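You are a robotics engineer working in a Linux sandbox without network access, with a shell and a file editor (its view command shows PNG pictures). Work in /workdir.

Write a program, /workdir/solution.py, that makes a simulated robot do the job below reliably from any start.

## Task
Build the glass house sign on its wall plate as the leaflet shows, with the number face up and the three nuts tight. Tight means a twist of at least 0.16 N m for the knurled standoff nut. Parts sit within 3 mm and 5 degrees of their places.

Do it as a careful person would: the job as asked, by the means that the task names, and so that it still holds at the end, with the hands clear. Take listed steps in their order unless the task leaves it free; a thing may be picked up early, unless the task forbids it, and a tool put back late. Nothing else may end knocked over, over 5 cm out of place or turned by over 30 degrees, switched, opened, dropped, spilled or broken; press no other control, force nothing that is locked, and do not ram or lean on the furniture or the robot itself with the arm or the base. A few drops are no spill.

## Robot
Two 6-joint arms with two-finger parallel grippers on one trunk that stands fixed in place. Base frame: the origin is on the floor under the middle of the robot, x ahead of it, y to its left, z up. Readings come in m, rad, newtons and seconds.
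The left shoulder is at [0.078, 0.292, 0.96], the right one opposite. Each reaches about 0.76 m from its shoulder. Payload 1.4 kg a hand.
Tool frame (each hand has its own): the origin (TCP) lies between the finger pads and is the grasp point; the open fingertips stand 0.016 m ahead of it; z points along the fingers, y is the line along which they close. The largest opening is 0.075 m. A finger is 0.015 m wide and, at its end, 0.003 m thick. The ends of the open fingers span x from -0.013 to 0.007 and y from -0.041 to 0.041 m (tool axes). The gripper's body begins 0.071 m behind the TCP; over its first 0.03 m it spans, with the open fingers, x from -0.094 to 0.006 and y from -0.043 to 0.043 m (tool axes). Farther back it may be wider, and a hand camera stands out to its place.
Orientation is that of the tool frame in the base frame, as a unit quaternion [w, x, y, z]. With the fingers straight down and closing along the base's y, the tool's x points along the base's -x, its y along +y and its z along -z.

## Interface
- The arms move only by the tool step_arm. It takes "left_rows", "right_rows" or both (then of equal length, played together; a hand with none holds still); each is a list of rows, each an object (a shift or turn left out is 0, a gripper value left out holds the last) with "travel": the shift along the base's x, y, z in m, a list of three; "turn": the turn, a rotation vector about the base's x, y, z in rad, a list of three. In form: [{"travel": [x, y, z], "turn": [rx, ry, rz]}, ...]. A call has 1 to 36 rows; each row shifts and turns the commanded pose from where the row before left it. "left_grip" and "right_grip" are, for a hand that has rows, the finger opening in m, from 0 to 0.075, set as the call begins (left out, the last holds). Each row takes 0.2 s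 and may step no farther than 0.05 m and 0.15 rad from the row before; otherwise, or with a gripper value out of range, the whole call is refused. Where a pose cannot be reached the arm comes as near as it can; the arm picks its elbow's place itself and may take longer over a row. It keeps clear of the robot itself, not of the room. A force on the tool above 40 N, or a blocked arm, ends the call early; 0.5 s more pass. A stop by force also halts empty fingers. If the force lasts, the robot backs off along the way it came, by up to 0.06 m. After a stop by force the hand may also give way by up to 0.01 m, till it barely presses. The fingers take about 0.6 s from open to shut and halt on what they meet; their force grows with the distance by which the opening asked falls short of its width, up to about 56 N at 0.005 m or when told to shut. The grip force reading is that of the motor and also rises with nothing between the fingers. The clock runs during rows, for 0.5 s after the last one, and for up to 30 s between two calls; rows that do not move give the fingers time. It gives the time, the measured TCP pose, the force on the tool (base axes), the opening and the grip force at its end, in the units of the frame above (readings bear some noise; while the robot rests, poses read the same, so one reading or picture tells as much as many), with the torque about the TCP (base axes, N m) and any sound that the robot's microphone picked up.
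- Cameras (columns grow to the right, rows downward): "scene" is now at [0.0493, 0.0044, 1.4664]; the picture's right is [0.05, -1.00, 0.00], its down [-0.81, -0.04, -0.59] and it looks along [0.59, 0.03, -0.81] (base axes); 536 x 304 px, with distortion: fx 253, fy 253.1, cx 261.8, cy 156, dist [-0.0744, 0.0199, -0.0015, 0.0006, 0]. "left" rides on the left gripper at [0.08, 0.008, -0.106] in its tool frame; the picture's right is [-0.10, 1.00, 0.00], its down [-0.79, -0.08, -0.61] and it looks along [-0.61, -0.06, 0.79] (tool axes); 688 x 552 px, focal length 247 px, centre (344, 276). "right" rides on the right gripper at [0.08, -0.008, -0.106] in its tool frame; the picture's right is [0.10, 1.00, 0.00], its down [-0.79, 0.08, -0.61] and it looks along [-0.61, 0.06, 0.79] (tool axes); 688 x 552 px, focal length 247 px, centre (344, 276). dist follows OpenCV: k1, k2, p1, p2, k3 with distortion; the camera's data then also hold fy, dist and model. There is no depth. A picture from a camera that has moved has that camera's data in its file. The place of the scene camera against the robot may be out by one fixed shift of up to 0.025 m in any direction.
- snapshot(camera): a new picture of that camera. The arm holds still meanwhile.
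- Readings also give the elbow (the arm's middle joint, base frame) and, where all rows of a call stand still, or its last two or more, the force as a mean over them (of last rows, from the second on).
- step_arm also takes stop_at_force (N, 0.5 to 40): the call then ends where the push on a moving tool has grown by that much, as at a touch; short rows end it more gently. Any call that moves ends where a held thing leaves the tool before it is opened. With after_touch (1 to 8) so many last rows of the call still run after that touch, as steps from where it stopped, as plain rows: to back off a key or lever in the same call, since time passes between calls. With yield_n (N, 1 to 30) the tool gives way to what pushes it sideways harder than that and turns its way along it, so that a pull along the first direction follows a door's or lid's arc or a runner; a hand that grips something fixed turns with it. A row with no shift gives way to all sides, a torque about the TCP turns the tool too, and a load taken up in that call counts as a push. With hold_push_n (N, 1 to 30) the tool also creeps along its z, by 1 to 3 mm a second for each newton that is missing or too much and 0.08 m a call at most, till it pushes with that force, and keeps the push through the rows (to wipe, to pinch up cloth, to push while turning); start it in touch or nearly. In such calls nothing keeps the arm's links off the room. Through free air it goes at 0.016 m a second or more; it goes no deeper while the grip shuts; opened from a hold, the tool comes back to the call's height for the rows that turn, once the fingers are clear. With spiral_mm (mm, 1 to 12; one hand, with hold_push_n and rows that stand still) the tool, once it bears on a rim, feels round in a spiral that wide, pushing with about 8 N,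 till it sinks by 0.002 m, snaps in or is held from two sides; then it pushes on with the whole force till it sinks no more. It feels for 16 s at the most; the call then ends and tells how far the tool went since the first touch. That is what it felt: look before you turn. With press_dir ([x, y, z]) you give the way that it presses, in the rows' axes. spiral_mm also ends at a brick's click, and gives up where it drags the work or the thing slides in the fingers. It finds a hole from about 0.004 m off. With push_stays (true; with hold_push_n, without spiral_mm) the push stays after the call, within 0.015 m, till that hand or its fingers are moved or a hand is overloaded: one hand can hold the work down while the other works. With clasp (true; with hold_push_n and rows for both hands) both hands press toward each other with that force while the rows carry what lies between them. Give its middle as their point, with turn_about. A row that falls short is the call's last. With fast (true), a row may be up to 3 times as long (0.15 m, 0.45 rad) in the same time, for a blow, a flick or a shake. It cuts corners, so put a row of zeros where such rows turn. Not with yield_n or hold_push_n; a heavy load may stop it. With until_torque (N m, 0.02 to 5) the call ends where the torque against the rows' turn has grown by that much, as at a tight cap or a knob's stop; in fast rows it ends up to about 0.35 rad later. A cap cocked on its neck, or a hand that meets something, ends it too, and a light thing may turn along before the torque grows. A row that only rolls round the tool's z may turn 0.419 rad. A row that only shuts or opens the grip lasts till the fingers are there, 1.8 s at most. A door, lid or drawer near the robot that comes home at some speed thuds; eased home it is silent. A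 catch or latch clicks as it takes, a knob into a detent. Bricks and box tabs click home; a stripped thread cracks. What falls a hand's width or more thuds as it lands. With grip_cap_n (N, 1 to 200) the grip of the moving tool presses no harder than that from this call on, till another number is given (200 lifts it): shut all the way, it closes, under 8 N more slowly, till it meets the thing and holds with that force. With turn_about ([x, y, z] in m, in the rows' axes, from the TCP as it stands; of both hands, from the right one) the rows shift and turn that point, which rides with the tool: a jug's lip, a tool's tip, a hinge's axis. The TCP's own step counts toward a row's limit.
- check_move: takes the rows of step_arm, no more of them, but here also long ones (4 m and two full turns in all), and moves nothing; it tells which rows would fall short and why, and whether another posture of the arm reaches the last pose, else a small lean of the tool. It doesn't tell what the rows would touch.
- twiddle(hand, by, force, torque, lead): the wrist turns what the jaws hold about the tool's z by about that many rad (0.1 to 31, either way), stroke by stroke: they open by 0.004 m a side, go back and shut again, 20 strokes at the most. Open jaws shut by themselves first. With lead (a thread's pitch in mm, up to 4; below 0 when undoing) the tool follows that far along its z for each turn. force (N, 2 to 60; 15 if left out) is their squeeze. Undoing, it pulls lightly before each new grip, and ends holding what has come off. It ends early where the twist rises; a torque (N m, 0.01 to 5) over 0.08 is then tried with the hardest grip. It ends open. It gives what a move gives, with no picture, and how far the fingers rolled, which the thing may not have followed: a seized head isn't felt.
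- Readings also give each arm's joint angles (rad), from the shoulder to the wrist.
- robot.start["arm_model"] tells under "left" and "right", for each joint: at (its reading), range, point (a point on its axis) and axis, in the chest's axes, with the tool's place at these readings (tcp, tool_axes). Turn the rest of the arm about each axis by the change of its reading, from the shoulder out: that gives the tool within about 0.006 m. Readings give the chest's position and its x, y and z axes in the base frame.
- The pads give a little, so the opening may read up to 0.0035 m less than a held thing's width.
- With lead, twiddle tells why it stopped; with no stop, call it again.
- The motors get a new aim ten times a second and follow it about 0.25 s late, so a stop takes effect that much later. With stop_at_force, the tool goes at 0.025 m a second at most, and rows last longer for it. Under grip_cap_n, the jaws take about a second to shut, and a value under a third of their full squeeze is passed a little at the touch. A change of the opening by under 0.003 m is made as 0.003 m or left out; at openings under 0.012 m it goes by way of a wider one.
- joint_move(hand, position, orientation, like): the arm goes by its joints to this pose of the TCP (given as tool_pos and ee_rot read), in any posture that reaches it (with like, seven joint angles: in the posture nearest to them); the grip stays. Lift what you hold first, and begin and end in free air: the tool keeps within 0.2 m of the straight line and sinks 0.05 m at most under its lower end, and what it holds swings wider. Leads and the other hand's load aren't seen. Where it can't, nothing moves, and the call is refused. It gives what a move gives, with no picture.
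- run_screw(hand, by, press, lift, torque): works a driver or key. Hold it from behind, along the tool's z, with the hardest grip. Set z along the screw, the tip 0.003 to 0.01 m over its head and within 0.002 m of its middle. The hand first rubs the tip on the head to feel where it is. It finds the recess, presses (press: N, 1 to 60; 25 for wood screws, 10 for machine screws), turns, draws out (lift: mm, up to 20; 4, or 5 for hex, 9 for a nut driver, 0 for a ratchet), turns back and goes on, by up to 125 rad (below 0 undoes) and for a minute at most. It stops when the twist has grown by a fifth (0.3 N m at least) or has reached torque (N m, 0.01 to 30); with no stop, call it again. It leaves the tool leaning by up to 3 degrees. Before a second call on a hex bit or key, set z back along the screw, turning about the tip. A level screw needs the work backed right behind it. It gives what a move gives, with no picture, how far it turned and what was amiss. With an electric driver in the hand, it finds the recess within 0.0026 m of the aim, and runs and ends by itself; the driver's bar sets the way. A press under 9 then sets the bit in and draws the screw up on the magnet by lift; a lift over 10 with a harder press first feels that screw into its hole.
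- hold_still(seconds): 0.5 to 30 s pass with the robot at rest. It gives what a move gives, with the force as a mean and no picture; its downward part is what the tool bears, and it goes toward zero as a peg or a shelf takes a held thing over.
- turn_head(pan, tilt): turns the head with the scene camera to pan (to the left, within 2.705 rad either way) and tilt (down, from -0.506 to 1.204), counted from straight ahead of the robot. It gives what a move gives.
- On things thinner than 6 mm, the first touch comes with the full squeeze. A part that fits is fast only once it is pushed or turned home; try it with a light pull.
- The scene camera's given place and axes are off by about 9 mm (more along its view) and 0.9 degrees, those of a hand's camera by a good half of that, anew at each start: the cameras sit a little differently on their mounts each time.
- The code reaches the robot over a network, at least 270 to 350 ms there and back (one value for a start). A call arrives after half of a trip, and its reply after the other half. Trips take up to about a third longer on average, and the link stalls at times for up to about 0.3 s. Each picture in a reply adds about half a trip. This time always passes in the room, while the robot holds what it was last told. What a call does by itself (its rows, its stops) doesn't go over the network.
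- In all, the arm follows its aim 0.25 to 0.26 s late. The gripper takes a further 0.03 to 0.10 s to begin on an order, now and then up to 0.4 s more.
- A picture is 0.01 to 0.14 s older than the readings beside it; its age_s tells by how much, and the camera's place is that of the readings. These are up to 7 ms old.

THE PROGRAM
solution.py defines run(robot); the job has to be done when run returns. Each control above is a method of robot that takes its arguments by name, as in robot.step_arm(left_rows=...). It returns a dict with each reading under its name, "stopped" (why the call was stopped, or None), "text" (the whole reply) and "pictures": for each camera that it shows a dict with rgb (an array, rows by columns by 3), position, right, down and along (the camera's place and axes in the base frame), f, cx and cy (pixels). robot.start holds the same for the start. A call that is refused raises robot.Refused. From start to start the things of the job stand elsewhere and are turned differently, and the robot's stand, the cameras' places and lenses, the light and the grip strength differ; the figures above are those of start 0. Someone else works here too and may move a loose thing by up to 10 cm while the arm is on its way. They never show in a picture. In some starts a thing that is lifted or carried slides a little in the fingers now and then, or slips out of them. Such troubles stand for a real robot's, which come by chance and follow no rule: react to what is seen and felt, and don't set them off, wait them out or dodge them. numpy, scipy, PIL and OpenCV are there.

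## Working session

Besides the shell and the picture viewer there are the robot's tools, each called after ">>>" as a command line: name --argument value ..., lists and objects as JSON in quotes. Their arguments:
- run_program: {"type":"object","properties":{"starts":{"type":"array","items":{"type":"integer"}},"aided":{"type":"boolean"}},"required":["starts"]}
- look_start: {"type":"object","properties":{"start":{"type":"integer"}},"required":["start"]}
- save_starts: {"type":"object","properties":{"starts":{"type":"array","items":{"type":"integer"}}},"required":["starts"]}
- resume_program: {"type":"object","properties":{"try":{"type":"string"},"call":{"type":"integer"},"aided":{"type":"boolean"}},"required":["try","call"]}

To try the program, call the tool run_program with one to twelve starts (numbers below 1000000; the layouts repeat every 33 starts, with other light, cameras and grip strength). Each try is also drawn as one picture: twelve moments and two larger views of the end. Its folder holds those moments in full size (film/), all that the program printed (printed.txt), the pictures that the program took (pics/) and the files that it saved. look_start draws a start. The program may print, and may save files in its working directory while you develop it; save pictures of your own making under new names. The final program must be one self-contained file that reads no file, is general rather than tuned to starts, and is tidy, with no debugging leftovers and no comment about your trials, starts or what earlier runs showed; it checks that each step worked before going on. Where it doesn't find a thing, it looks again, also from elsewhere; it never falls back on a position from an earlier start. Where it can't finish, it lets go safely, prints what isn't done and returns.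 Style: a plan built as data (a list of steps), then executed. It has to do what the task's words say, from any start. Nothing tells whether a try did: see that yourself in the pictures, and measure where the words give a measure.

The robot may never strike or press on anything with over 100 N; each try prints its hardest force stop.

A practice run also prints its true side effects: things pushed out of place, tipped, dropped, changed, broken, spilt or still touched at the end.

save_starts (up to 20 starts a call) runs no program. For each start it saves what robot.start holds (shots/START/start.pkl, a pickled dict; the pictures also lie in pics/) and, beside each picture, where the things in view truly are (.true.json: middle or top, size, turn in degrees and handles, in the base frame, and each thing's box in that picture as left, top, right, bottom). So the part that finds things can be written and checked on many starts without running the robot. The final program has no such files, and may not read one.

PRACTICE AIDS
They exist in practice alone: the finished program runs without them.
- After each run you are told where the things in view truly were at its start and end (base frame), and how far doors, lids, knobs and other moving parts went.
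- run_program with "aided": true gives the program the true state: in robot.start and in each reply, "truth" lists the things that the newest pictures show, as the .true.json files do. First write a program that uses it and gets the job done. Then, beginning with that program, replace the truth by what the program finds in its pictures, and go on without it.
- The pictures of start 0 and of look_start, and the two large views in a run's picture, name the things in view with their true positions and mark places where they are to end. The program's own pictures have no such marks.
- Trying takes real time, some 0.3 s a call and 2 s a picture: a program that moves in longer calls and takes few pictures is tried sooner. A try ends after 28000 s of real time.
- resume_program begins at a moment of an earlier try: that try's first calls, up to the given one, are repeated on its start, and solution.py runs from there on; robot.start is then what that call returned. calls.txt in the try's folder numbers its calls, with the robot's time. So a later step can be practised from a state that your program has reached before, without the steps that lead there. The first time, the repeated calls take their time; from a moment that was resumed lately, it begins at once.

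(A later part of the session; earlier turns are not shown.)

```bash
cd /workdir && cat job.py
```

```text
from cell import *

# How high over an upright part's origin the fingertips take it.
GRIP_HEIGHT = {"long": 0.013, "short": 0.006, "bush": -0.0005, "nut": 0.006}
# Heights at which a part may be let go on its stud, the best first.
RELEASE = {"long": (0.063, 0.073, 0.088), "short": (0.094, 0.104), "bush": (0.115,), "nut": (0.1205,)}
WIDE, AJAR, DISC_GAP = 0.04, 0.034, 0.017
ASIDE = np.array([0, 25, -25, 50, -50, 75, -75, 100, -100])
# The twist that a nut is given, with a margin over the 0.16 N m that count as tight.
TWIST = 0.25
# Places of the left hand (x, y, z over the board; yaw, pitch) for the first look, and for a search.
SURVEY = [(-0.2, 0.18, 0.19, -15, 35), (-0.06, 0.13, 0.19, -15, 55)]
OUTLOOKS = [(-0.17, 0.15, 0.17, 0, 15), (-0.04, 0.13, 0.17, -15, 30), (0, 0.3, 0.17, -55, 30), (-0.28, 0.3, 0.2, 15, 15)]
# A hand, its pose on a disc in the disc's frame, its ways off the rim before and after, and the angle of a turn on the spot.
DiscPlan = namedtuple("DiscPlan", "arm hold way_in way_out turn")


def level(span, step):
    return lattice((slide(X), span, step), (slide(Y), span, step))


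def grip_point(part):
    """Where the fingertips take a small part, the way it rests."""
    kind, up = part.name, part.axis()[2]
    if up > 0.7:
        return part.world().p + GRIP_HEIGHT[kind] * Z
    if up > -0.7:
        return part.middle() + (0.004 - RADIUS[kind]) * Z
    return part.middle() - HEIGHT[kind] / 6 * Z


class Handling(Cell):
    """Finding, taking and setting down the parts."""

    def stud(self, i, height):
        return self.plate.world()(STUDS[i] + height * Z)

    def mounted(self, kind, stud):
        return next((part for part in self.parts if part.name == kind and part.stud == stud), None)

    def mount(self, part, stud, height):
        """Notes that a small part is on a stud."""
        part.parent, part.pose, part.stud = self.plate, Pose(STUDS[stud] + height * Z), stud
        part.shapes, part.doubt = part_shapes(part.name, ANY), resting(0.5)

    def on_stud(self, views, kind, stud):
        """The best fit of a small part to the pictures, anywhere from its seat on a stud to 8 mm above."""
        return match(views, kind, [Pose(self.stud(stud, SEAT[kind] + 0.0035))], lattice((slide(Z), 0.0045, 0.0005)))

    def search(self, part):
        """Finds a small part that has left its place, looking from more places till it turns up."""
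        kind, views, tried = part.name, [], []
        if kind in POSTS:
            raise Trouble(f"the {kind} disc is not to be found")
        for outlook in OUTLOOKS:
            views += self.look_out(*outlook)
            guesses = [(self.on_stud(views, kind, stud), None, stud) for stud in range(3) if not self.mounted(kind, stud)]
            guesses += [(match(views, kind, rest_poses(kind, point, 4), level(0.008, 0.0016)), point[2], None)
                        for point in blobs(views, supports(self.things()), part.middle(), 8)]
            guesses.append((match(views, kind, [part.world()], level(0.002, 0.001)), part.world()(part.cloud())[:, 2].min(), None))
            for guess, floor, stud in sorted(guesses, key=lambda g: -g[0].evidence)[:3]:
                middle = guess.pose(HEIGHT[kind] / 2 * Z)
                note("  guess", fmt(self.board.pose.inv()(middle)), stud, "%.0f %.2f" % guess[:2], np.round(guess.pose.R[:, 2], 1))  # DEV
                if guess.score > 0.45 and all(np.linalg.norm(middle - p) > 0.006 for p in tried):
                    tried.append(middle)
                    if self.confirm(part, views + self.peer(middle), np.r_[middle[:2], floor or 0], stud):
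                        self.lost.remove(part)
                        self.parts.insert(0, part)
                        return
        raise Trouble(f"the {kind} is not to be found")

    def confirm(self, part, views, point, stud):
        """Tells whether the pictures show this part on a stud or resting on a point, and if so puts it there in the model."""
        kind = part.name
        if stud is not None:
            best = self.on_stud(views, kind, stud)
            note("  on stud", "%.0f %.2f" % best[:2], fmt(self.plate.world().inv()(best.pose.p)))  # DEV
            if best.score > 0.45:
                self.mount(part, stud, self.plate.world().inv()(best.pose.p)[2])
            return best.score > 0.45
        matches = {k: match(views, k, rest_poses(k, point, 12), level(0.005, 0.001)) for k in SMALL}
        best = matches[kind]
        note("  confirm", *["%s %.0f %.2f" % (k, *m[:2]) for k, m in matches.items()], fmt(self.board.pose.inv()(best.pose(HEIGHT[kind] / 2 * Z))), np.round(best.pose.R[:, 2], 2))  # DEV
        if best.score < 0.5 or best.evidence < 0.8 * max(m.evidence for m in matches.values()):
            return False
        part.pose, part.stud = self.board.pose.inv() @ best.pose, None
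        part.shapes, part.doubt = part_shapes(kind, PALE), resting(1.5, 5)
        note("  found", truth(self, part))  # DEV
        return True

    def pick(self, arm, part, R, opening=WIDE):
        """Takes a small part, with the tool's axes R."""
        kind = part.name
        self.visit(arm, apex_at(part.middle() + [-0.01, 0, 0.055], R), opening)
        self.expect(part, self.look([arm], {part: [level(0.012, 0.001)]}, tag="hover"), 0.4)
        self.move(arm, [apex_at(grip_point(part) + height * Z, R) for height in (0.035, 0.018, 0.006)], gain=0.7)
        self.expect(part, self.look([arm], {part: []}, tag="grasp"), 0.15)
        goal = apex_at(grip_point(part), R)
        self.settle(arm, goal, np.array([0.0015, 0.0015, 0.001 if kind == "bush" else 0.0017]))
        self.grip(arm, 0, wait=4, grip_cap_n=12)
        note("  grasp miss", fmt(arm.tool.pose.p - goal.p), truth(self, part), "opening", arm.opening, STATE["reply"][arm.side + "_gripper_force"])  # DEV
        if not -0.0036 < arm.opening - part.width(R) < 0.002:
            self.lose(part)
            raise Trouble(f"the fingers have missed the {kind}")
        part.hand_over(arm.tool, spread([1, 0.3, 1], [0.4, 1.5, 0.4]))
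        part.pose.p[1] = (FOOT[kind] - HEIGHT[kind]) / 2 * part.pose.R[1, 2]
        part.shapes = part_shapes(kind, ANY)

    def expect(self, part, views, share):
        """Gives a part up for lost unless this share of its outline is in the pictures."""
        if (agreement(views, [part]) or 0) < share:
            self.lose(part)
            raise Trouble(f"the {part.name} is not where it should be")

    def holds(self, part):
        """The ways to take a small part where it rests: a hand, its axes and its opening."""
        point, lying = grip_point(part), abs(part.axis()[2]) < 0.7
        for margin, pitch, arm in product((0.02, 0.009), (45, 50, 30, 15, 0, -15, -30, -38),
                                          sorted(self.arms, key=lambda a: np.linalg.norm(a.pivots[0] - point))):
            yaws = heading(part.axis()) + np.arange(0, 360, 90) if lying else arm.bearing(point) + ASIDE
            for yaw in yaws:
                poses = [apex_at(point + height * Z, facing(yaw, pitch)) for height in (0.06, 0.03, 0.003)]
                opening = part.width(poses[0].R) + margin
                if arm.room(poses, 0.04) > 0.04 and all(self.clearance(arm, pose, opening, [part]) > 0.004 for pose in poses[::-1]):
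                    yield arm, poses[0].R, opening
                    if not lying:
                        break

    def free_spot(self, arm, part, held, pitch, askew=180):
        """A tool pose at this pitch that sets a part, held thus in the tool's frame, on a free piece of the mat.

        A part that comes to lie on its side points its top at the arm's shoulder, to within askew degrees."""
        R = facing(0, pitch)
        foot, hand = ((points @ R[2]).min() for points in (held(part.cloud()), np.concatenate([s.cloud for s in self.hand(arm, WIDE)])))
        height = max(0.001 - foot, 0.0035 - hand)
        taken = np.concatenate([body.world()(body.cloud()) for body in self.things() if body is not part])
        taken = taken[taken[:, 2] > self.board.pose.p[2] + 0.005, :2]
        for y, x in product((0.1, 0.05, 0.15, 0, -0.1, 0.2, 0.25, 0.3), (-0.1, -0.125, -0.075, -0.15)) if height + foot < 0.009 else ():
            point = self.board.pose([x, y * arm.sign, 0])
            for aside in ASIDE if np.linalg.norm(taken - point[:2], axis=1).min() > 0.027 else ():
                R = facing(arm.bearing(point) + aside, pitch)
                axis = R @ held.R[:, 2]
                toward = -unit(axis * [1, 1, 0]) @ rot(np.radians(arm.bearing(point)) * Z) @ X
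                pose = Pose(point + height * Z - R @ held(HEIGHT[part.name] / 2 * Z) * [1, 1, 0], R)
                if ((abs(axis[2]) > 0.7 or (toward if part.name in TWO_ENDED else abs(toward)) >= np.cos(np.radians(askew)))
                        and arm.room([shifted(pose, 0.05 * Z), pose], 0.05) > 0.05
                        and all(self.clearance(arm, shifted(pose, up * Z), WIDE, [part]) > 0.007 for up in (0.004, 0.04))):
                    return pose
        return None

    def plan_shift(self, part):
        """Chooses how to take a part and set it down again: upright if that can be done, else nearer to it or handier."""
        choices = []
        for i, (arm, R, opening) in enumerate(self.holds(part)):
            held = apex_at(grip_point(part), R).inv() @ part.world()
            for pitch in range(-42, 53, 2):
                up = (facing(0, pitch) @ held.R)[2, 2]
                tilt = np.degrees(np.arccos(np.clip(up if part.name in TWO_ENDED else abs(up), -1, 1)))
                for aim, within, cost, askew in ((0, 21, 0, 180), (90, 8, 50, 35), (90, 8, 100, 100), (180, 3, 150, 180)):
                    if abs(tilt - aim) < within:
                        choices.append((cost + abs(tilt - aim) + 0.5 * i + max(0, -pitch - 30), len(choices), arm, R, opening, held, pitch, askew))
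        failed = set()
        for _, _, arm, R, opening, held, pitch, askew in sorted(choices):
            key = (arm, pitch, askew, *np.round(held.R[:, 2], 1))
            put = None if key in failed else self.free_spot(arm, part, held, pitch, askew)
            if put:
                note("plan shift", arm.side, "take", round(heading(np.cross(R[:, 1], Z))), round(np.degrees(np.arcsin(-R[2, 0]))), opening, "put", pitch, askew, fmt(self.board.pose.inv()(put.p)), np.round((put @ held).R[:, 2], 2))  # DEV
                return arm, R, opening, put
            failed.add(key)
        raise Trouble(f"no hand can take the {part.name} from where it is")

    def put_down(self, arm, part, pose):
        """Lets a small part go at a tool pose. How it has come to rest is for a search to show."""
        self.visit(arm, shifted(pose, 0.025 * Z))
        self.look([arm], tag="put")
        self.move(arm, straight(arm.tool.pose, shifted(pose, 0.005 * Z)), gain=0.7)
        self.settle(arm, pose, np.array([0.004, 0.004, 0.0013]))
        self.lose(part)
        self.rise(arm, 0.03, grip=WIDE, pause=4)

    def take_rim(self, disc, plan, force):
        """Comes at a disc from the side and grips its rim."""
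        arm, hold, clear = plan.arm, plan.hold, plan.hold @ Pose(plan.way_in)
        self.visit(arm, shifted(disc.world() @ clear, 0.04 * Z), DISC_GAP)
        self.expect(disc, self.look([arm], {disc: [level(0.012, 0.0015)]}, tag="disc hover"), 0.3)
        self.move(arm, straight(arm.tool.pose, disc.world() @ clear), gain=0.7)
        self.expect(disc, self.look([arm], {disc: []}, tag="disc near"), 0.2)
        self.settle(arm, disc.world() @ clear, 0.0025)
        arm.way_out = plan.way_in
        self.move(arm, straight(arm.tool.pose, disc.world() @ hold), gain=0.5)
        self.look([arm], tag="disc at")
        self.settle(arm, disc.world() @ hold, np.array([0.002, 0.002, 0.001]))
        self.grip(arm, 0, wait=4, grip_cap_n=force)
        disc.home = disc.pose
        note("  rim", truth(self, disc), "opening", arm.opening)  # DEV
        if not -0.0036 < arm.opening - HEIGHT[disc.name] < 0.002:
            raise Trouble(f"the fingers have missed the {disc.name} disc")

    def leave_rim(self, arm):
        """Opens the fingers on a disc's rim and draws them off it sideways."""
        pose, away, arm.way_out = arm.tool.pose, arm.tool.pose.R @ arm.way_out * [1, 1, 0], None
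        self.grip(arm, DISC_GAP)
        self.settle(arm, pose, np.array([0.004, 0.004, 0.002]))
        self.move(arm, straight(arm.tool.pose, shifted(pose, away), 0.006), gain=0.5)

    def leave_disc(self, arm, disc, parent, height):
        """Leaves a held disc lying at a height on the board's post or on the plate's stack."""
        disc.hand_over(parent, resting(1, 1))
        disc.pose = Pose([*disc.pose.p[:2], height], rot(heading(disc.pose.R[:, 0]) * np.pi / 180 * Z))
        self.leave_rim(arm)

    def put_back(self, arm, part):
        """Sets a held part down out of the way: a disc on its post, a small part on the mat."""
        if part.name in POSTS:
            place = self.board.pose @ part.home
            self.visit(arm, arm.eased(shifted(place, 0.025 * Z) @ part.pose.inv(), place.p))
            self.look([arm], tag="back")
            self.move(arm, straight(arm.tool.pose, arm.eased(shifted(place, 0.003 * Z) @ part.pose.inv(), place.p)), gain=0.7)
            arm.load = (0.0, 0 * X)
            self.move(arm, [arm.eased(place @ part.pose.inv(), place.p)], pace=0.005)
            self.leave_disc(arm, part, self.board, POST_TOP)
            return
        pitches = sorted(range(-42, 53, 2), key=lambda pitch: -(facing(0, pitch) @ part.pose.R)[2, 2])
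        put = next(filter(None, (self.free_spot(arm, part, part.pose, pitch) for pitch in pitches)), None)
        if not put:
            raise Trouble(f"there is no place to put the {part.name}")
        self.put_down(arm, part, put)

    def free_hands(self):
        """Gets both hands empty and clear of the work after a step has gone wrong."""
        for arm in self.arms:
            for part in self.held(arm):
                self.play({arm: [arm.aim]}, wait=2)
                threaded = part.name in SMALL and any(np.linalg.norm(self.stud(i, STUD_TOP - 0.015) - part.world().p) < 0.0145
                                                      and np.linalg.norm((self.stud(i, 0) - part.world().p)[:2]) < 0.004 for i in range(3))
                if arm.opening > part.width(arm.tool.pose.R) / 4 and not threaded:
                    self.put_back(arm, part)
                else:
                    arm.load = (0.0, 0 * X)
                    self.lose(part)
            if arm.way_out is not None:
                self.leave_rim(arm)
            elif arm.opening < AJAR - 0.003:
                self.grip(arm, AJAR, wait=3)


class Job(Handling):
    """The steps of the assembly. Each may be begun again after it has gone wrong."""

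    def find_board(self):
        """Finds the board with the head camera."""
        self.travel({arm: self.park(arm) for arm in self.arms})
        for pan, tilt in ((0, 0.93), (0.2, 0.85), (-0.2, 0.85)):
< truncated lines 254-430 >
...swing(arm.tool.pose, self.stud(stud, STUD_TOP), -20) if kind == "nut" else straight(arm.tool.pose, over(release), 0.008))
        self.mount(part, stud, STUD_TOP - 0.0025 if kind == "nut" else SEAT[kind])
        self.rise(arm, 0.025, grip=AJAR, pause=3)
        self.plate.doubt = self.plate.doubt + resting(0.5, 0.5)
        part.doubt = part.doubt + spread([0, 0, 1], 0)
        views = self.look([arm, other], {part: [lattice((slide(Z), 0.004, 0.001))]}, tag="done")
        note("  done", fmt(part.pose.p - STUDS[stud]), "%.2f" % (agreement(views, [part]) or 0), truth(self, part), truth(self, self.plate), fmt(self.plate.pose.minus(Pose())))  # DEV
        self.expect(part, views, 0.3)
        if kind not in TWO_ENDED:
            self.mount(part, stud, SEAT[kind])

    def rim_room(self, arm, disc, place, hold):
        """How much room the arm has for a hold on a disc at this place, and the way out from it in the tool's axes."""
        arm.load = (WEIGHT[disc.name], hold.inv().p)
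        room = arm.room([place @ hold, shifted(place @ hold, 0.06 * Z)], -0.05)
        arm.load = (0.0, 0 * X)
        rim = hold.inv()(disc.cloud())
        if room < -0.05 or gap(self.hand(arm, DISC_GAP), rim) < 0.003 or self.clearance(arm, place @ hold, DISC_GAP, [disc]) < 0.003:
            return -1, None
        best = (-1, None)
        for angle in np.radians([0, 30, -30, 60, -60]):
            way = hold.R.T @ rot(angle * Z) @ unit(hold([-0.003, 0, 0.008]) * [1, 1, 0])
            out = next((d * way for d in np.arange(0.03, 0.075, 0.004) if gap(self.hand(arm, 0), rim - d * way) > 0.011), None)
            if out is not None and all(self.clearance(arm, place @ hold @ Pose(f * out), DISC_GAP, [disc]) > 0.003 for f in (1, 0.5)):
                best = max(best, (min(room, arm.room([place @ hold @ Pose(out)]), 0.08), out), key=lambda item: item[0])
        return best

    def plan_disc(self, disc):
        """Chooses a hand and a hold on a disc's rim that serve both where it lies and over the studs.

        Where none does, the plan is to turn the disc first where it lies."""
        places = {"here": Pose(disc.world().p), "there": Pose(self.plate.world()(SEAT[disc.name] * Z))}
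        angle = heading(self.plate.world().R[:, 0]) - heading(disc.world().R[:, 0])

        def hold(yaw, aside, roll):
            R, inward = facing(yaw, 90, roll), rot(np.radians(yaw + aside) * Z) @ X
            return Pose(HEIGHT[disc.name] / 2 * Z - (RADIUS[disc.name] - 0.014) * inward - R @ [-0.003, 0, 0.008], R)

        @lru_cache(None)
        def room(place, arm, *how):
            return self.rim_room(arm, disc, places[place], hold(*how))

        def awkward(choice):
            arm, yaw, aside, _ = choice
            across = (places["here"].p[1] - places["there"].p[1]) * arm.sign < -0.05
            return abs(yaw - np.mean([arm.bearing(place.p) for place in places.values()])) / 30 + abs(aside) / 25 + 2 * across

        choices = sorted(product(self.arms, range(-85, 86, 5), range(-100, 101, 10), (-90, 90)), key=awkward)

        def find(end, by, spare):
            for arm, yaw, *how in choices:
                start, stop = ("here", arm, yaw, *how), (end, arm, yaw + 5 * round(by / 5), *how)
                if room(*stop)[0] > spare and room(*start)[0] > spare:
                    note("   hold", end, round(by), arm.side, yaw, *how, "%.2f %.2f" % (room(*start)[0], room(*stop)[0]))  # DEV
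                    pose = disc.world().inv() @ places["here"] @ hold(yaw, *how)
                    return DiscPlan(arm, pose, room(*start)[1], room(*stop)[1], by if end == "here" else None)
            return None

        for spare, may_turn in ((0.07, False), (0.04, False), (0.07, True), (0.04, True), (0.015, False), (0.015, True), (-0.04, False)):
            for first in (15, -15, 30, -30, 45, -45, 60, -60) if may_turn and disc.parent is self.board else (0,):
                plan = find("there", angle - first, spare)
                plan = find("here", first, spare) if plan and first else plan
                if plan:
                    return plan
        raise Trouble(f"no hand can take the {disc.name} disc to the studs")

    def disc(self, kind):
        return next(part for part in self.parts if part.name == kind)

    def lay_disc(self, kind):
        """Sees to it that a disc lies on the barrels."""
        for part in list(self.lost):
            self.search(part)
        disc = self.disc(kind)
        if disc.parent is self.plate:
            return
        plan = self.plan_disc(disc)
        for _ in range(3):
            if plan.turn is None:
                self.carry_disc(disc, plan)
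                return
            self.take_rim(disc, plan, 200)
            disc.hand_over(plan.arm.tool, disc.doubt)
            self.move(plan.arm, swing(plan.arm.tool.pose, disc.world().p, plan.turn), pace=0.012)
            self.leave_disc(plan.arm, disc, self.board, POST_TOP)
            self.peer(disc.world().p)
            plan = self.plan_disc(disc)
        raise Trouble(f"the {kind} disc doesn't come to lie handily")

    def carry_disc(self, disc, plan):
        """Takes a disc by its rim and lowers it over the three studs, while the other hand's camera watches."""
        kind, arm, other = disc.name, plan.arm, self.other(plan.arm)
        holes = [(point, stud) for stud, point in enumerate(STUDS)]

        def over(height):
            place = self.plate.world() @ Pose(height * Z)
            return arm.eased(place @ disc.pose.inv(), place.p)

        self.take_rim(disc, plan, 200)
        disc.hand_over(arm.tool, spread([1, 0.7, 1], [1.5, 0.7, 1.5]))
        arm.load = (WEIGHT[kind], disc.pose.p)
        self.rise(arm, 0.04, gain=0.9, wait=1)
        self.look([arm], {disc: []}, tag="disc up")
        watch = self.watch_pose(arm, [over(STUD_TOP + 0.03), over(SEAT[kind])], self.plate.world()(STUD_TOP * Z), 0.12)
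        self.travel({arm: over(STUD_TOP + 0.03), other: watch}, {other: OPEN}, pace=0.025)
        self.thread(arm, disc, over, holes, 0.003)
        self.move(arm, straight(arm.tool.pose, over(SEAT[kind] + 0.006), 0.006))
        for _ in range(7):
            self.watch(arm, disc, tag="disc low")
            self.report("low", disc, holes)  # DEV
            off, heights = self.misses(disc, holes)
            if off < (0.0007 if kind == "clear" else 0.0012) and heights.min() < SEAT[kind] + 0.002:
                break
            self.nudge(arm, over(max(heights.mean() - 0.003, SEAT[kind] + 0.0012)).minus(arm.tool.pose) * np.repeat([0.8, 0.5], 3))
        arm.load = (0.0, 0 * X)
        self.move(arm, [over(SEAT[kind] + 0.001)], pace=0.005)
        self.watch(arm, disc, tag="disc down")
        self.report("set", disc, holes)  # DEV
        arm.way_out = plan.way_out
        self.leave_disc(arm, disc, self.plate, SEAT[kind])
        views = self.look([arm, other], {disc: [lattice((slide(X), 0.004, 0.001), (slide(Y), 0.004, 0.001), (turn(Z), 0.06, 0.02))]}, tag="disc done")
        self.report("done", disc, holes)  # DEV
        self.expect(disc, views, 0.35)

    def gauge(self, kind):
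        """How far the highest of the three mounted parts of a kind stands over its seat, seen from both sides."""
        views = self.peer(self.plate.world()(SEAT["nut"] * Z))
        heights = []
        for stud in range(3):
            part = self.mounted(kind, stud)
            others = [View(view.picture, view.camera, [b for b in view.bodies if b is not part]) for view in views]
            best = self.on_stud(others, kind, stud)
            heights.append(self.plate.world().inv()(best.pose.p)[2])
            note("  gauge", kind, stud, "%.1f %.0f %.2f" % (heights[-1] * 1e3, *best[:2]), truth(self, part))  # DEV
            self.mount(part, stud, heights[-1])
        return max(heights) - SEAT[kind]

    def seat_bushes(self):
        """Where a bush rests on the glass beside its hole, jiggles the clear disc till the bush drops in."""
        disc = self.disc("clear")
        for reach in (0.002, 0.003, 0.004, None):
            if self.gauge("bush") < FOOT["bush"] / 2:
                for stud in range(3):
                    self.mount(self.mounted("bush", stud), stud, SEAT["bush"])
                return
            if reach:
                plan = self.plan_disc(disc)
                arm = plan.arm
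                self.take_rim(disc, plan, 25)
                middle, grasp = disc.world(), disc.world().inv() @ arm.tool.pose
                moves = [slide(X), slide(Y), turn(15 * Z), slide(unit(X + Y)), slide(unit(X - Y))]
                self.move(arm, [middle.moved(way * reach * move) @ grasp for move in moves for way in (1, -1, 0)], pace=0.002)
                self.leave_rim(arm)
                disc.doubt, self.plate.doubt = resting(1, 1), self.plate.doubt + resting(0.7, 0.7)
        raise Trouble("a bush doesn't go into the glass")

    def plan_strokes(self, nut):
        """Chooses the hand, its lean and the widest range of yaws in which it can turn a nut."""
        choices = []
        points = [self.stud(nut.stud, height) for height in (STUD_TOP + 0.02, SEAT["nut"])]
        skip = [self.plate] + [part for part in self.parts if part.stud == nut.stud]
        for arm, pitch, spare in product(self.arms, (45, 50, 55, 60, 65), (0.11, 0.07)):
            yaws = []
            for way in (1, -1):
                for yaw in arm.bearing(points[0]) + way * np.arange(0, 41, 5):
                    poses = [apex_at(point, facing(yaw, pitch)) for point in points]
                    if arm.room(poses, spare) < spare or self.clearance(arm, poses[1], AJAR, skip) < 0.004:
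                        break
                    yaws.append(yaw)
            if len(yaws) > 5:
                choices.append((np.ptp(yaws) - pitch / 2 + 500 * spare, arm.side, pitch, max(yaws), min(yaws)))
        if not choices:
            raise Trouble("no hand can turn the nut")
        _, side, pitch, first, last = max(choices)
        note("strokes", side, pitch, round(first), round(last))  # DEV
        return self.arms[side == "right"], pitch, first, last

    def screw_on(self, stud):
        """Puts a nut on a stud, runs it down with light strokes of the hand and pulls it tight with a firm grip."""
        self.slip_on("nut", stud)
        nut = self.mounted("nut", stud)
        arm, pitch, first, last = self.plan_strokes(nut)
        descent = 0.001 * (first - last) / 360

        def at(yaw):
            return apex_at(self.stud(stud, nut.pose.p[2] + 0.004), facing(yaw, pitch))

        def round_to(end):
            start = heading(arm.tool.pose.R[:, 2])
            return [at(yaw) for yaw in np.linspace(start, end, int(abs(end - start) / 7.5) + 2)[1:]]

        def see():
            nut.doubt = nut.doubt + spread([0, 0, 1], 0)
            self.expect(nut, self.look([arm], {nut: []}, tag="nut"), 0.2)

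        self.visit(arm, shifted(at((first + last) / 2), 0.025 * Z), AJAR)
        see()
        self.move(arm, straight(arm.tool.pose, at((first + last) / 2)), gain=0.7)
        idle, firm_strokes = [], 0
        for stroke in range(int(0.012 / descent)):
            self.move(arm, round_to(first), grip=AJAR, pause=3, pace=0.045, gain=0.5)
            if stroke % 4 == 0 or firm_strokes:
                see()
            self.settle(arm, at(first), 0.003)
            was = nut_yaw(self, nut)  # DEV
            if not firm_strokes and nut.pose.p[2] > SEAT["nut"] + 0.0012 and stroke * descent < 0.0075:
                self.move(arm, round_to(last), grip=0, pause=4, pace=0.045, grip_cap_n=8)
                idle.append(arm.torque[2])
                nut.pose.p[2] -= 0.9 * descent
                note("stroke", stroke, "nut %.0f" % ((nut_yaw(self, nut) - was - 10) % -360 + 10), "est %.1f" % (nut.pose.p[2] * 1e3), arm.torque[2], truth(self, nut))  # DEV
                continue
            firm_strokes += 1
            self.grip(arm, 0, wait=4, grip_cap_n=45 if firm_strokes * descent < 0.002 else 200)
            if not self.move(arm, round_to(last + 7), pace=0.045, until_torque=TWIST - 0.03):
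                self.move(arm, swing(arm.tool.pose, self.stud(stud, STUD_TOP), -7), wait=2)
            # The joints' friction shows in the reading as it did while the nut ran free.
            twist = arm.torque[2] - (np.median(idle) if len(idle) > 2 else 0.12)
            note("firm", stroke, "nut %.0f" % ((nut_yaw(self, nut) - was - 10) % -360 + 10), "est %.1f" % (nut.pose.p[2] * 1e3), arm.torque[2], "twist %.2f" % twist, STATE["reply"][arm.side + "_gripper_force"], truth(self, nut), truth(self, self.plate))  # DEV
            if twist > TWIST:
                self.grip(arm, AJAR, wait=4)
                self.rise(arm, 0.025)
                self.plate.doubt = self.plate.doubt + resting(0.7, 1.5)
                return
        raise Trouble("the nut doesn't come tight")

    def inspect(self):
        """Checks that the nuts are all the way down."""
        if self.gauge("nut") > 0.0025:
            raise Trouble("a nut stands high on its stud")

    def stand_clear(self):
        self.travel({arm: self.park(arm) for arm in self.arms}, {arm: OPEN for arm in self.arms})


PLAN = ([("find the board", Job.find_board), ("check the hand cameras", Job.calibrate), ("look over the kit", Job.survey)]
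        + [(f"long barrel on stud {i + 1}", Job.slip_on, "long", i) for i in range(3)]
        + [("green disc", Job.lay_disc, "green")]
        + [(f"short barrel on stud {i + 1}", Job.slip_on, "short", i) for i in range(3)]
        + [("clear disc, number up", Job.lay_disc, "clear")]
        + [(f"bush on stud {i + 1}", Job.slip_on, "bush", i) for i in range(3)]
        + [("bushes down in the glass", Job.seat_bushes)]
        + [(f"nut tight on stud {i + 1}", Job.screw_on, i) for i in range(3)]
        + [("last look at the sign", Job.inspect)])


def attempt(job, name, action, *arguments):
    """Tells whether an action went through, and prints why if it didn't."""
    try:
        action(job, *arguments)
    except (Trouble, job.robot.Refused) as trouble:
        print(f"{name}: {trouble}")
        note("TROUBLE", name, trouble, STATE["reply"].get("time"))  # DEV
        dump(job)  # DEV
        return False
    return True


def carry_out(job, step):
    """Tries a step several times, and frees the hands after each try that goes wrong."""
    for _ in range(4):
        if attempt(job, *step):
            return True
        if not any(attempt(job, "free the hands", Job.free_hands) for _ in range(3)):
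            break
    return False


def run(robot):
    job = Job(robot)
    for i, step in enumerate(PLAN):
        note("##", i, step[0])  # DEV
        if not carry_out(job, step):
            print("Not done: " + "; ".join(name for name, *_ in PLAN[i:]))
            break
        checkpoint(job, "%02d" % i)  # DEV
    else:
        print("The sign is built and its nuts are tight.")
    attempt(job, "stand clear", Job.stand_clear)
```

```bash
cd /workdir && sed -n 248,432p job.py
```

```text
    """The steps of the assembly. Each may be begun again after it has gone wrong."""

    def find_board(self):
        """Finds the board with the head camera."""
        self.travel({arm: self.park(arm) for arm in self.arms})
        for pan, tilt in ((0, 0.93), (0.2, 0.85), (-0.2, 0.85)):
            self.robot.turn_head(pan=pan, tilt=tilt)
            picture = self.picture("scene")
            view, found = View(picture, Body("head", picture.given), self.things()), []
            for x, y in product((0.45, 0.57, 0.69), (-0.12, 0, 0.12)):
                self.board.pose = Pose([x, y, MAT_TOP])
                scan([view], self.board, lattice((slide(X), 0.06, 0.006), (slide(Y), 0.06, 0.006), (slide(Z), 0.03, 0.015),
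                                                 (turn(Z), 0.02, 0.02)), spacing=7)
                fit([view], {self.board: (self.board.pose, spread(15, 1.5))}, (4, 3, 2))
                found.append((agreement([view]) or 0, self.board.pose))
            share, pose = max(found, key=lambda item: item[0])
            self.board.pose = Pose([*pose.p[:2], MAT_TOP], rot(rotvec(pose.R) * Z))
            note("board", pose.p, np.degrees(rotvec(pose.R)), sorted(round(f[0], 2) for f in found))  # DEV
            if share > 0.5:
                return
        raise Trouble("the board is not in sight")

    def calibrate(self):
        """Finds where each hand camera sits on its gripper, from the outline of the fingers against the wall."""
        self.travel({arm: Pose([0.48, 0.3 * arm.sign, 1.05], facing(0, 80)) for arm in self.arms}, {arm: OPEN for arm in self.arms})
        views = {arm: [] for arm in self.arms}
        for opening in (OPEN, 0.045, 0.018):
            if opening < OPEN:
                self.play({arm: [arm.aim] for arm in self.arms}, {arm: opening for arm in self.arms}, wait=2)
            for arm in self.arms:
                fingers = Body("fingers", Pose(), arm.tool, finger_marks(arm.opening))
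                views[arm].append(View(self.picture(arm.side), arm.camera, [fingers]))
        for arm in self.arms:
            nominal = arm.camera.pose
            fit(views[arm], {arm.camera: (nominal, spread(4, 0.01))}, (16, 12, 8, 5, 4))
            fit(views[arm], {arm.camera: (nominal, spread(2, 0.2))}, (3, 2, 2, 1.5))
            note("mount", arm.side, fmt(arm.camera.pose.minus(nominal)), round(agreement(views[arm]), 2))  # DEV

    def survey(self):
        """Looks over the board with both hands, which shows the arms' errors and where the parts are."""
        for outlook in SURVEY:
            self.look_out(*outlook)

    def watch_pose(self, worker, poses, target, height):
        """A pose from which the other hand's camera sees the target from the side while the worker is at these poses."""
        arm = self.other(worker)
        ahead = heading(target - (poses[0] @ worker.camera.pose).p)
        choices = [(abs(angle - 85) / 25 + (distance - 0.22) / 0.05 + abs(skew) / 25 + (pitch - 45) / 30, angle, distance, skew, pitch)
                   for angle in (115, 100, 85, 70, 55, 40) for distance in (0.22, 0.25, 0.29, 0.34)
                   for skew in (-15, 0, 15, 30) for pitch in (45, 55, 65)]
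        for _, angle, distance, skew, pitch in sorted(choices):
            way = ahead - arm.sign * angle
            R = facing(way + arm.sign * skew, pitch)
            eye = target - distance * rot(np.radians(way) * Z) @ X + (height + 0.0015 * (45 - pitch) * (height < 0.08)) * Z
            pose = Pose(eye - R @ arm.camera.pose.p, R)
            sight = (pose @ arm.camera.pose).inv()(target)
            if (-0.75 < sight[1] / sight[2] < -0.1 and min(self.apart({arm: pose, worker: p}) for p in poses) > 0.03
                    and arm.room([pose]) > 0.06 and self.clearance(arm, pose, OPEN) > 0.015):
                note("  watch", arm.side, angle, distance, skew, pitch)  # DEV
                return pose
        raise Trouble(f"the {arm.side} hand finds no place to watch from")

    def best_yaw(self, arm, points, pitch, opening, skip, spare):
        """The yaw nearest to the arm's own way at which the fingers get to all these points with room to spare."""
        for aside in (0, 10, -10, 20, -20, 30, -30, 45, -45):
            yaw = arm.bearing(points[0]) - arm.sign * aside
            poses = [apex_at(point, facing(yaw, pitch)) for point in points]
            if arm.room(poses, spare) > spare and all(self.clearance(arm, pose, opening, skip) > 0.004 for pose in poses[::-1]):
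                return yaw
        return None

    def plan_grasp(self, part, stud):
        """Chooses the hand, its lean, its yaw at the part and at the stud, and the height at which it lets go."""
        kind, source = part.name, grip_point(part)
        choices = [(pitch + 100 * np.linalg.norm((source - arm.pivots[0])[:2]) + 1000 * release, arm.side, pitch, release)
                   for arm in self.arms for pitch in (45, 50, 54, 57, 60, 62) for release in RELEASE[kind]]
        at_part = [source + height * Z for height in (0.05, 0.025, 0.001 * (kind == "bush"))]
        takes = {(arm, pitch): self.best_yaw(arm, at_part, pitch, WIDE, [part], 0.05)
                 for arm in self.arms for pitch in (45, 50, 54, 57, 60, 62)}
        for spare in (0.1, 0.07, 0.04, 0.02, -0.05):
            for _, side, pitch, release in sorted(choices):
                arm = self.arms[side == "right"]
                at_stud = [self.stud(stud, height + GRIP_HEIGHT[kind]) for height in (STUD_TOP + 0.02, release)]
                put = None if takes[arm, pitch] is None else self.best_yaw(arm, at_stud, pitch, AJAR, [part], spare)
                if put is not None:
                    return arm, pitch, takes[arm, pitch], put, release
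        return None

    def watch(self, arm, part, tag=""):
        """Looks with both hands at a held part, which may have slid in the fingers."""
        if arm.opening < max(part.width(arm.tool.pose.R) - 0.0045, 0.001):
            raise Trouble(f"the {part.name} is not in the fingers")
        x, y, z = arm.tool.pose.R.T
        if part.name in POSTS:
            moves = [lattice((slide(x), 0.015, 0.0015), (slide(z), 0.015, 0.0015), (turn(x), 0.04, 0.02), (turn(z), 0.04, 0.02)),
                     lattice((turn(y), 0.2, 0.01))]
            drift = spread([0.7, 0.2, 0.7], [0.4, 0.7, 0.4])
        else:
            moves = [lattice((slide(x), 0.008, 0.001), (slide(z), 0.008, 0.001), (turn(y), 0.28, 0.07))]
            drift = spread([0.25, 0.05, 0.25], [0.1, 1, 0.1])
        part.doubt = part.doubt + drift
        return self.look([arm, self.other(arm)], {part: moves}, tag=tag)

    def misses(self, part, holes):
        """How far a part's holes are beside their studs at the most, and their heights."""
        place = self.plate.world().inv() @ part.world()
        misses = np.array([place(point) - STUDS[stud] for point, stud in holes])
        return np.linalg.norm(misses[:, :2], axis=1).max(), misses[:, 2]

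    def lower(self, arm, part, over, holes, height, enough):
        """Lowers a held part toward a height with a light touch, till it seems low enough.

        over gives the tool's pose for a height of the part; holes are pairs of a point on the part and its stud."""
        drop = self.misses(part, holes)[1].mean() - height
        for _ in range(4):
            move = over(self.misses(part, holes)[1].mean()).minus(arm.tool.pose) * np.repeat([0.85, 0.6], 3)
            self.nudge(arm, move - slide(drop * Z), gain=0)
            off, heights = self.misses(part, holes)
            self.report("down", part, holes)  # DEV
            if heights.max() < enough or off > 0.003:
                break
            drop = 0.0018

    def report(self, what, part, holes):  # DEV
        place = self.plate.world().inv() @ part.world()  # DEV
        note("  " + what, *[fmt(place(point) - STUDS[stud]) for point, stud in holes], truth(self, part) if what != "down" else "")  # DEV
  # DEV
    def thread(self, arm, part, over, holes, sunk):
        """Gets a held part so far down over the studs' tips, beginning again where it stays on top of them."""
        top = STUD_TOP + FOOT[part.name]
        self.watch(arm, part, tag="over")
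        for _ in range(10):
            self.move(arm, straight(arm.tool.pose, over(top + 0.005)), gain=0.7)
            for _ in range(4):
                self.watch(arm, part, tag="aim")
                self.report("aim", part, holes)  # DEV
                off, heights = self.misses(part, holes)
                if off < 0.0018 and np.ptp(heights) < 0.003:
                    break
                self.nudge(arm, over(top + 0.004).minus(arm.tool.pose) * np.repeat([0.85, 0.6], 3))
            self.lower(arm, part, over, holes, top - 0.0045, top - sunk - 0.0005)
            if self.misses(part, holes)[1].max() < top - 0.001:
                self.watch(arm, part, tag="fed")
                self.report("fed", part, holes)  # DEV
                off, heights = self.misses(part, holes)
                if heights.max() < top - sunk and off < (0.002 if len(holes) == 1 else 0.004):
                    return
            self.rise(arm, 0.012, gain=0.7)
            self.plate.doubt = self.plate.doubt + resting(0.5, 0.5)
        raise Trouble(f"the {part.name} doesn't go over the stud")

    def slip_on(self, kind, stud):
        """Sees to it that a barrel, a bush or a nut is on a stud, first setting it upright if it has fallen over."""
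        for _ in range(6):
            for part in list(self.lost):
                self.search(part)
            if self.mounted(kind, stud):
                return
            part = next(p for p in self.parts if p.name == kind and p.stud is None)
            plan = self.plan_grasp(part, stud) if part.axis()[2] > 0.7 else None
            if plan:
                self.carry(part, stud, *plan)
                return
            arm, R, opening, put = self.plan_shift(part)
            self.pick(arm, part, R, opening)
            self.put_down(arm, part, put)
        raise Trouble(f"the {kind} doesn't come to stand")

    def carry(self, part, stud, arm, pitch, take, put, release):
        """Takes an upright part and puts it on a stud, while the other hand's camera watches from the side."""
        kind, other, R = part.name, self.other(arm), facing(put, pitch)
        note("plan", kind, stud, arm.side, pitch, round(take), round(put), release)  # DEV
        self.pick(arm, part, facing(take, pitch))

        def over(height):
            upright = rot(np.cross(R @ part.pose.R[:, 2], Z)) @ R
            return arm.eased(Pose(self.stud(stud, height) - upright @ part.pose.p, upright), self.stud(stud, height))

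        top = STUD_TOP + FOOT[kind]
        watch = self.watch_pose(arm, [over(top + 0.02), over(top - 0.02)], self.stud(stud, STUD_TOP), 0.045)
        self.travel({arm: over(top + 0.018), other: watch}, {other: OPEN})
        self.thread(arm, part, over, [(0 * X, stud)], 0.0014 if kind == "nut" else 0.0025)
        self.move(arm, swing(arm.tool.pose, self.stud(stud, STUD_TOP), -20) if kind == "nut" else straight(arm.tool.pose, over(release), 0.008))
        self.mount(part, stud, STUD_TOP - 0.0025 if kind == "nut" else SEAT[kind])
        self.rise(arm, 0.025, grip=AJAR, pause=3)
```

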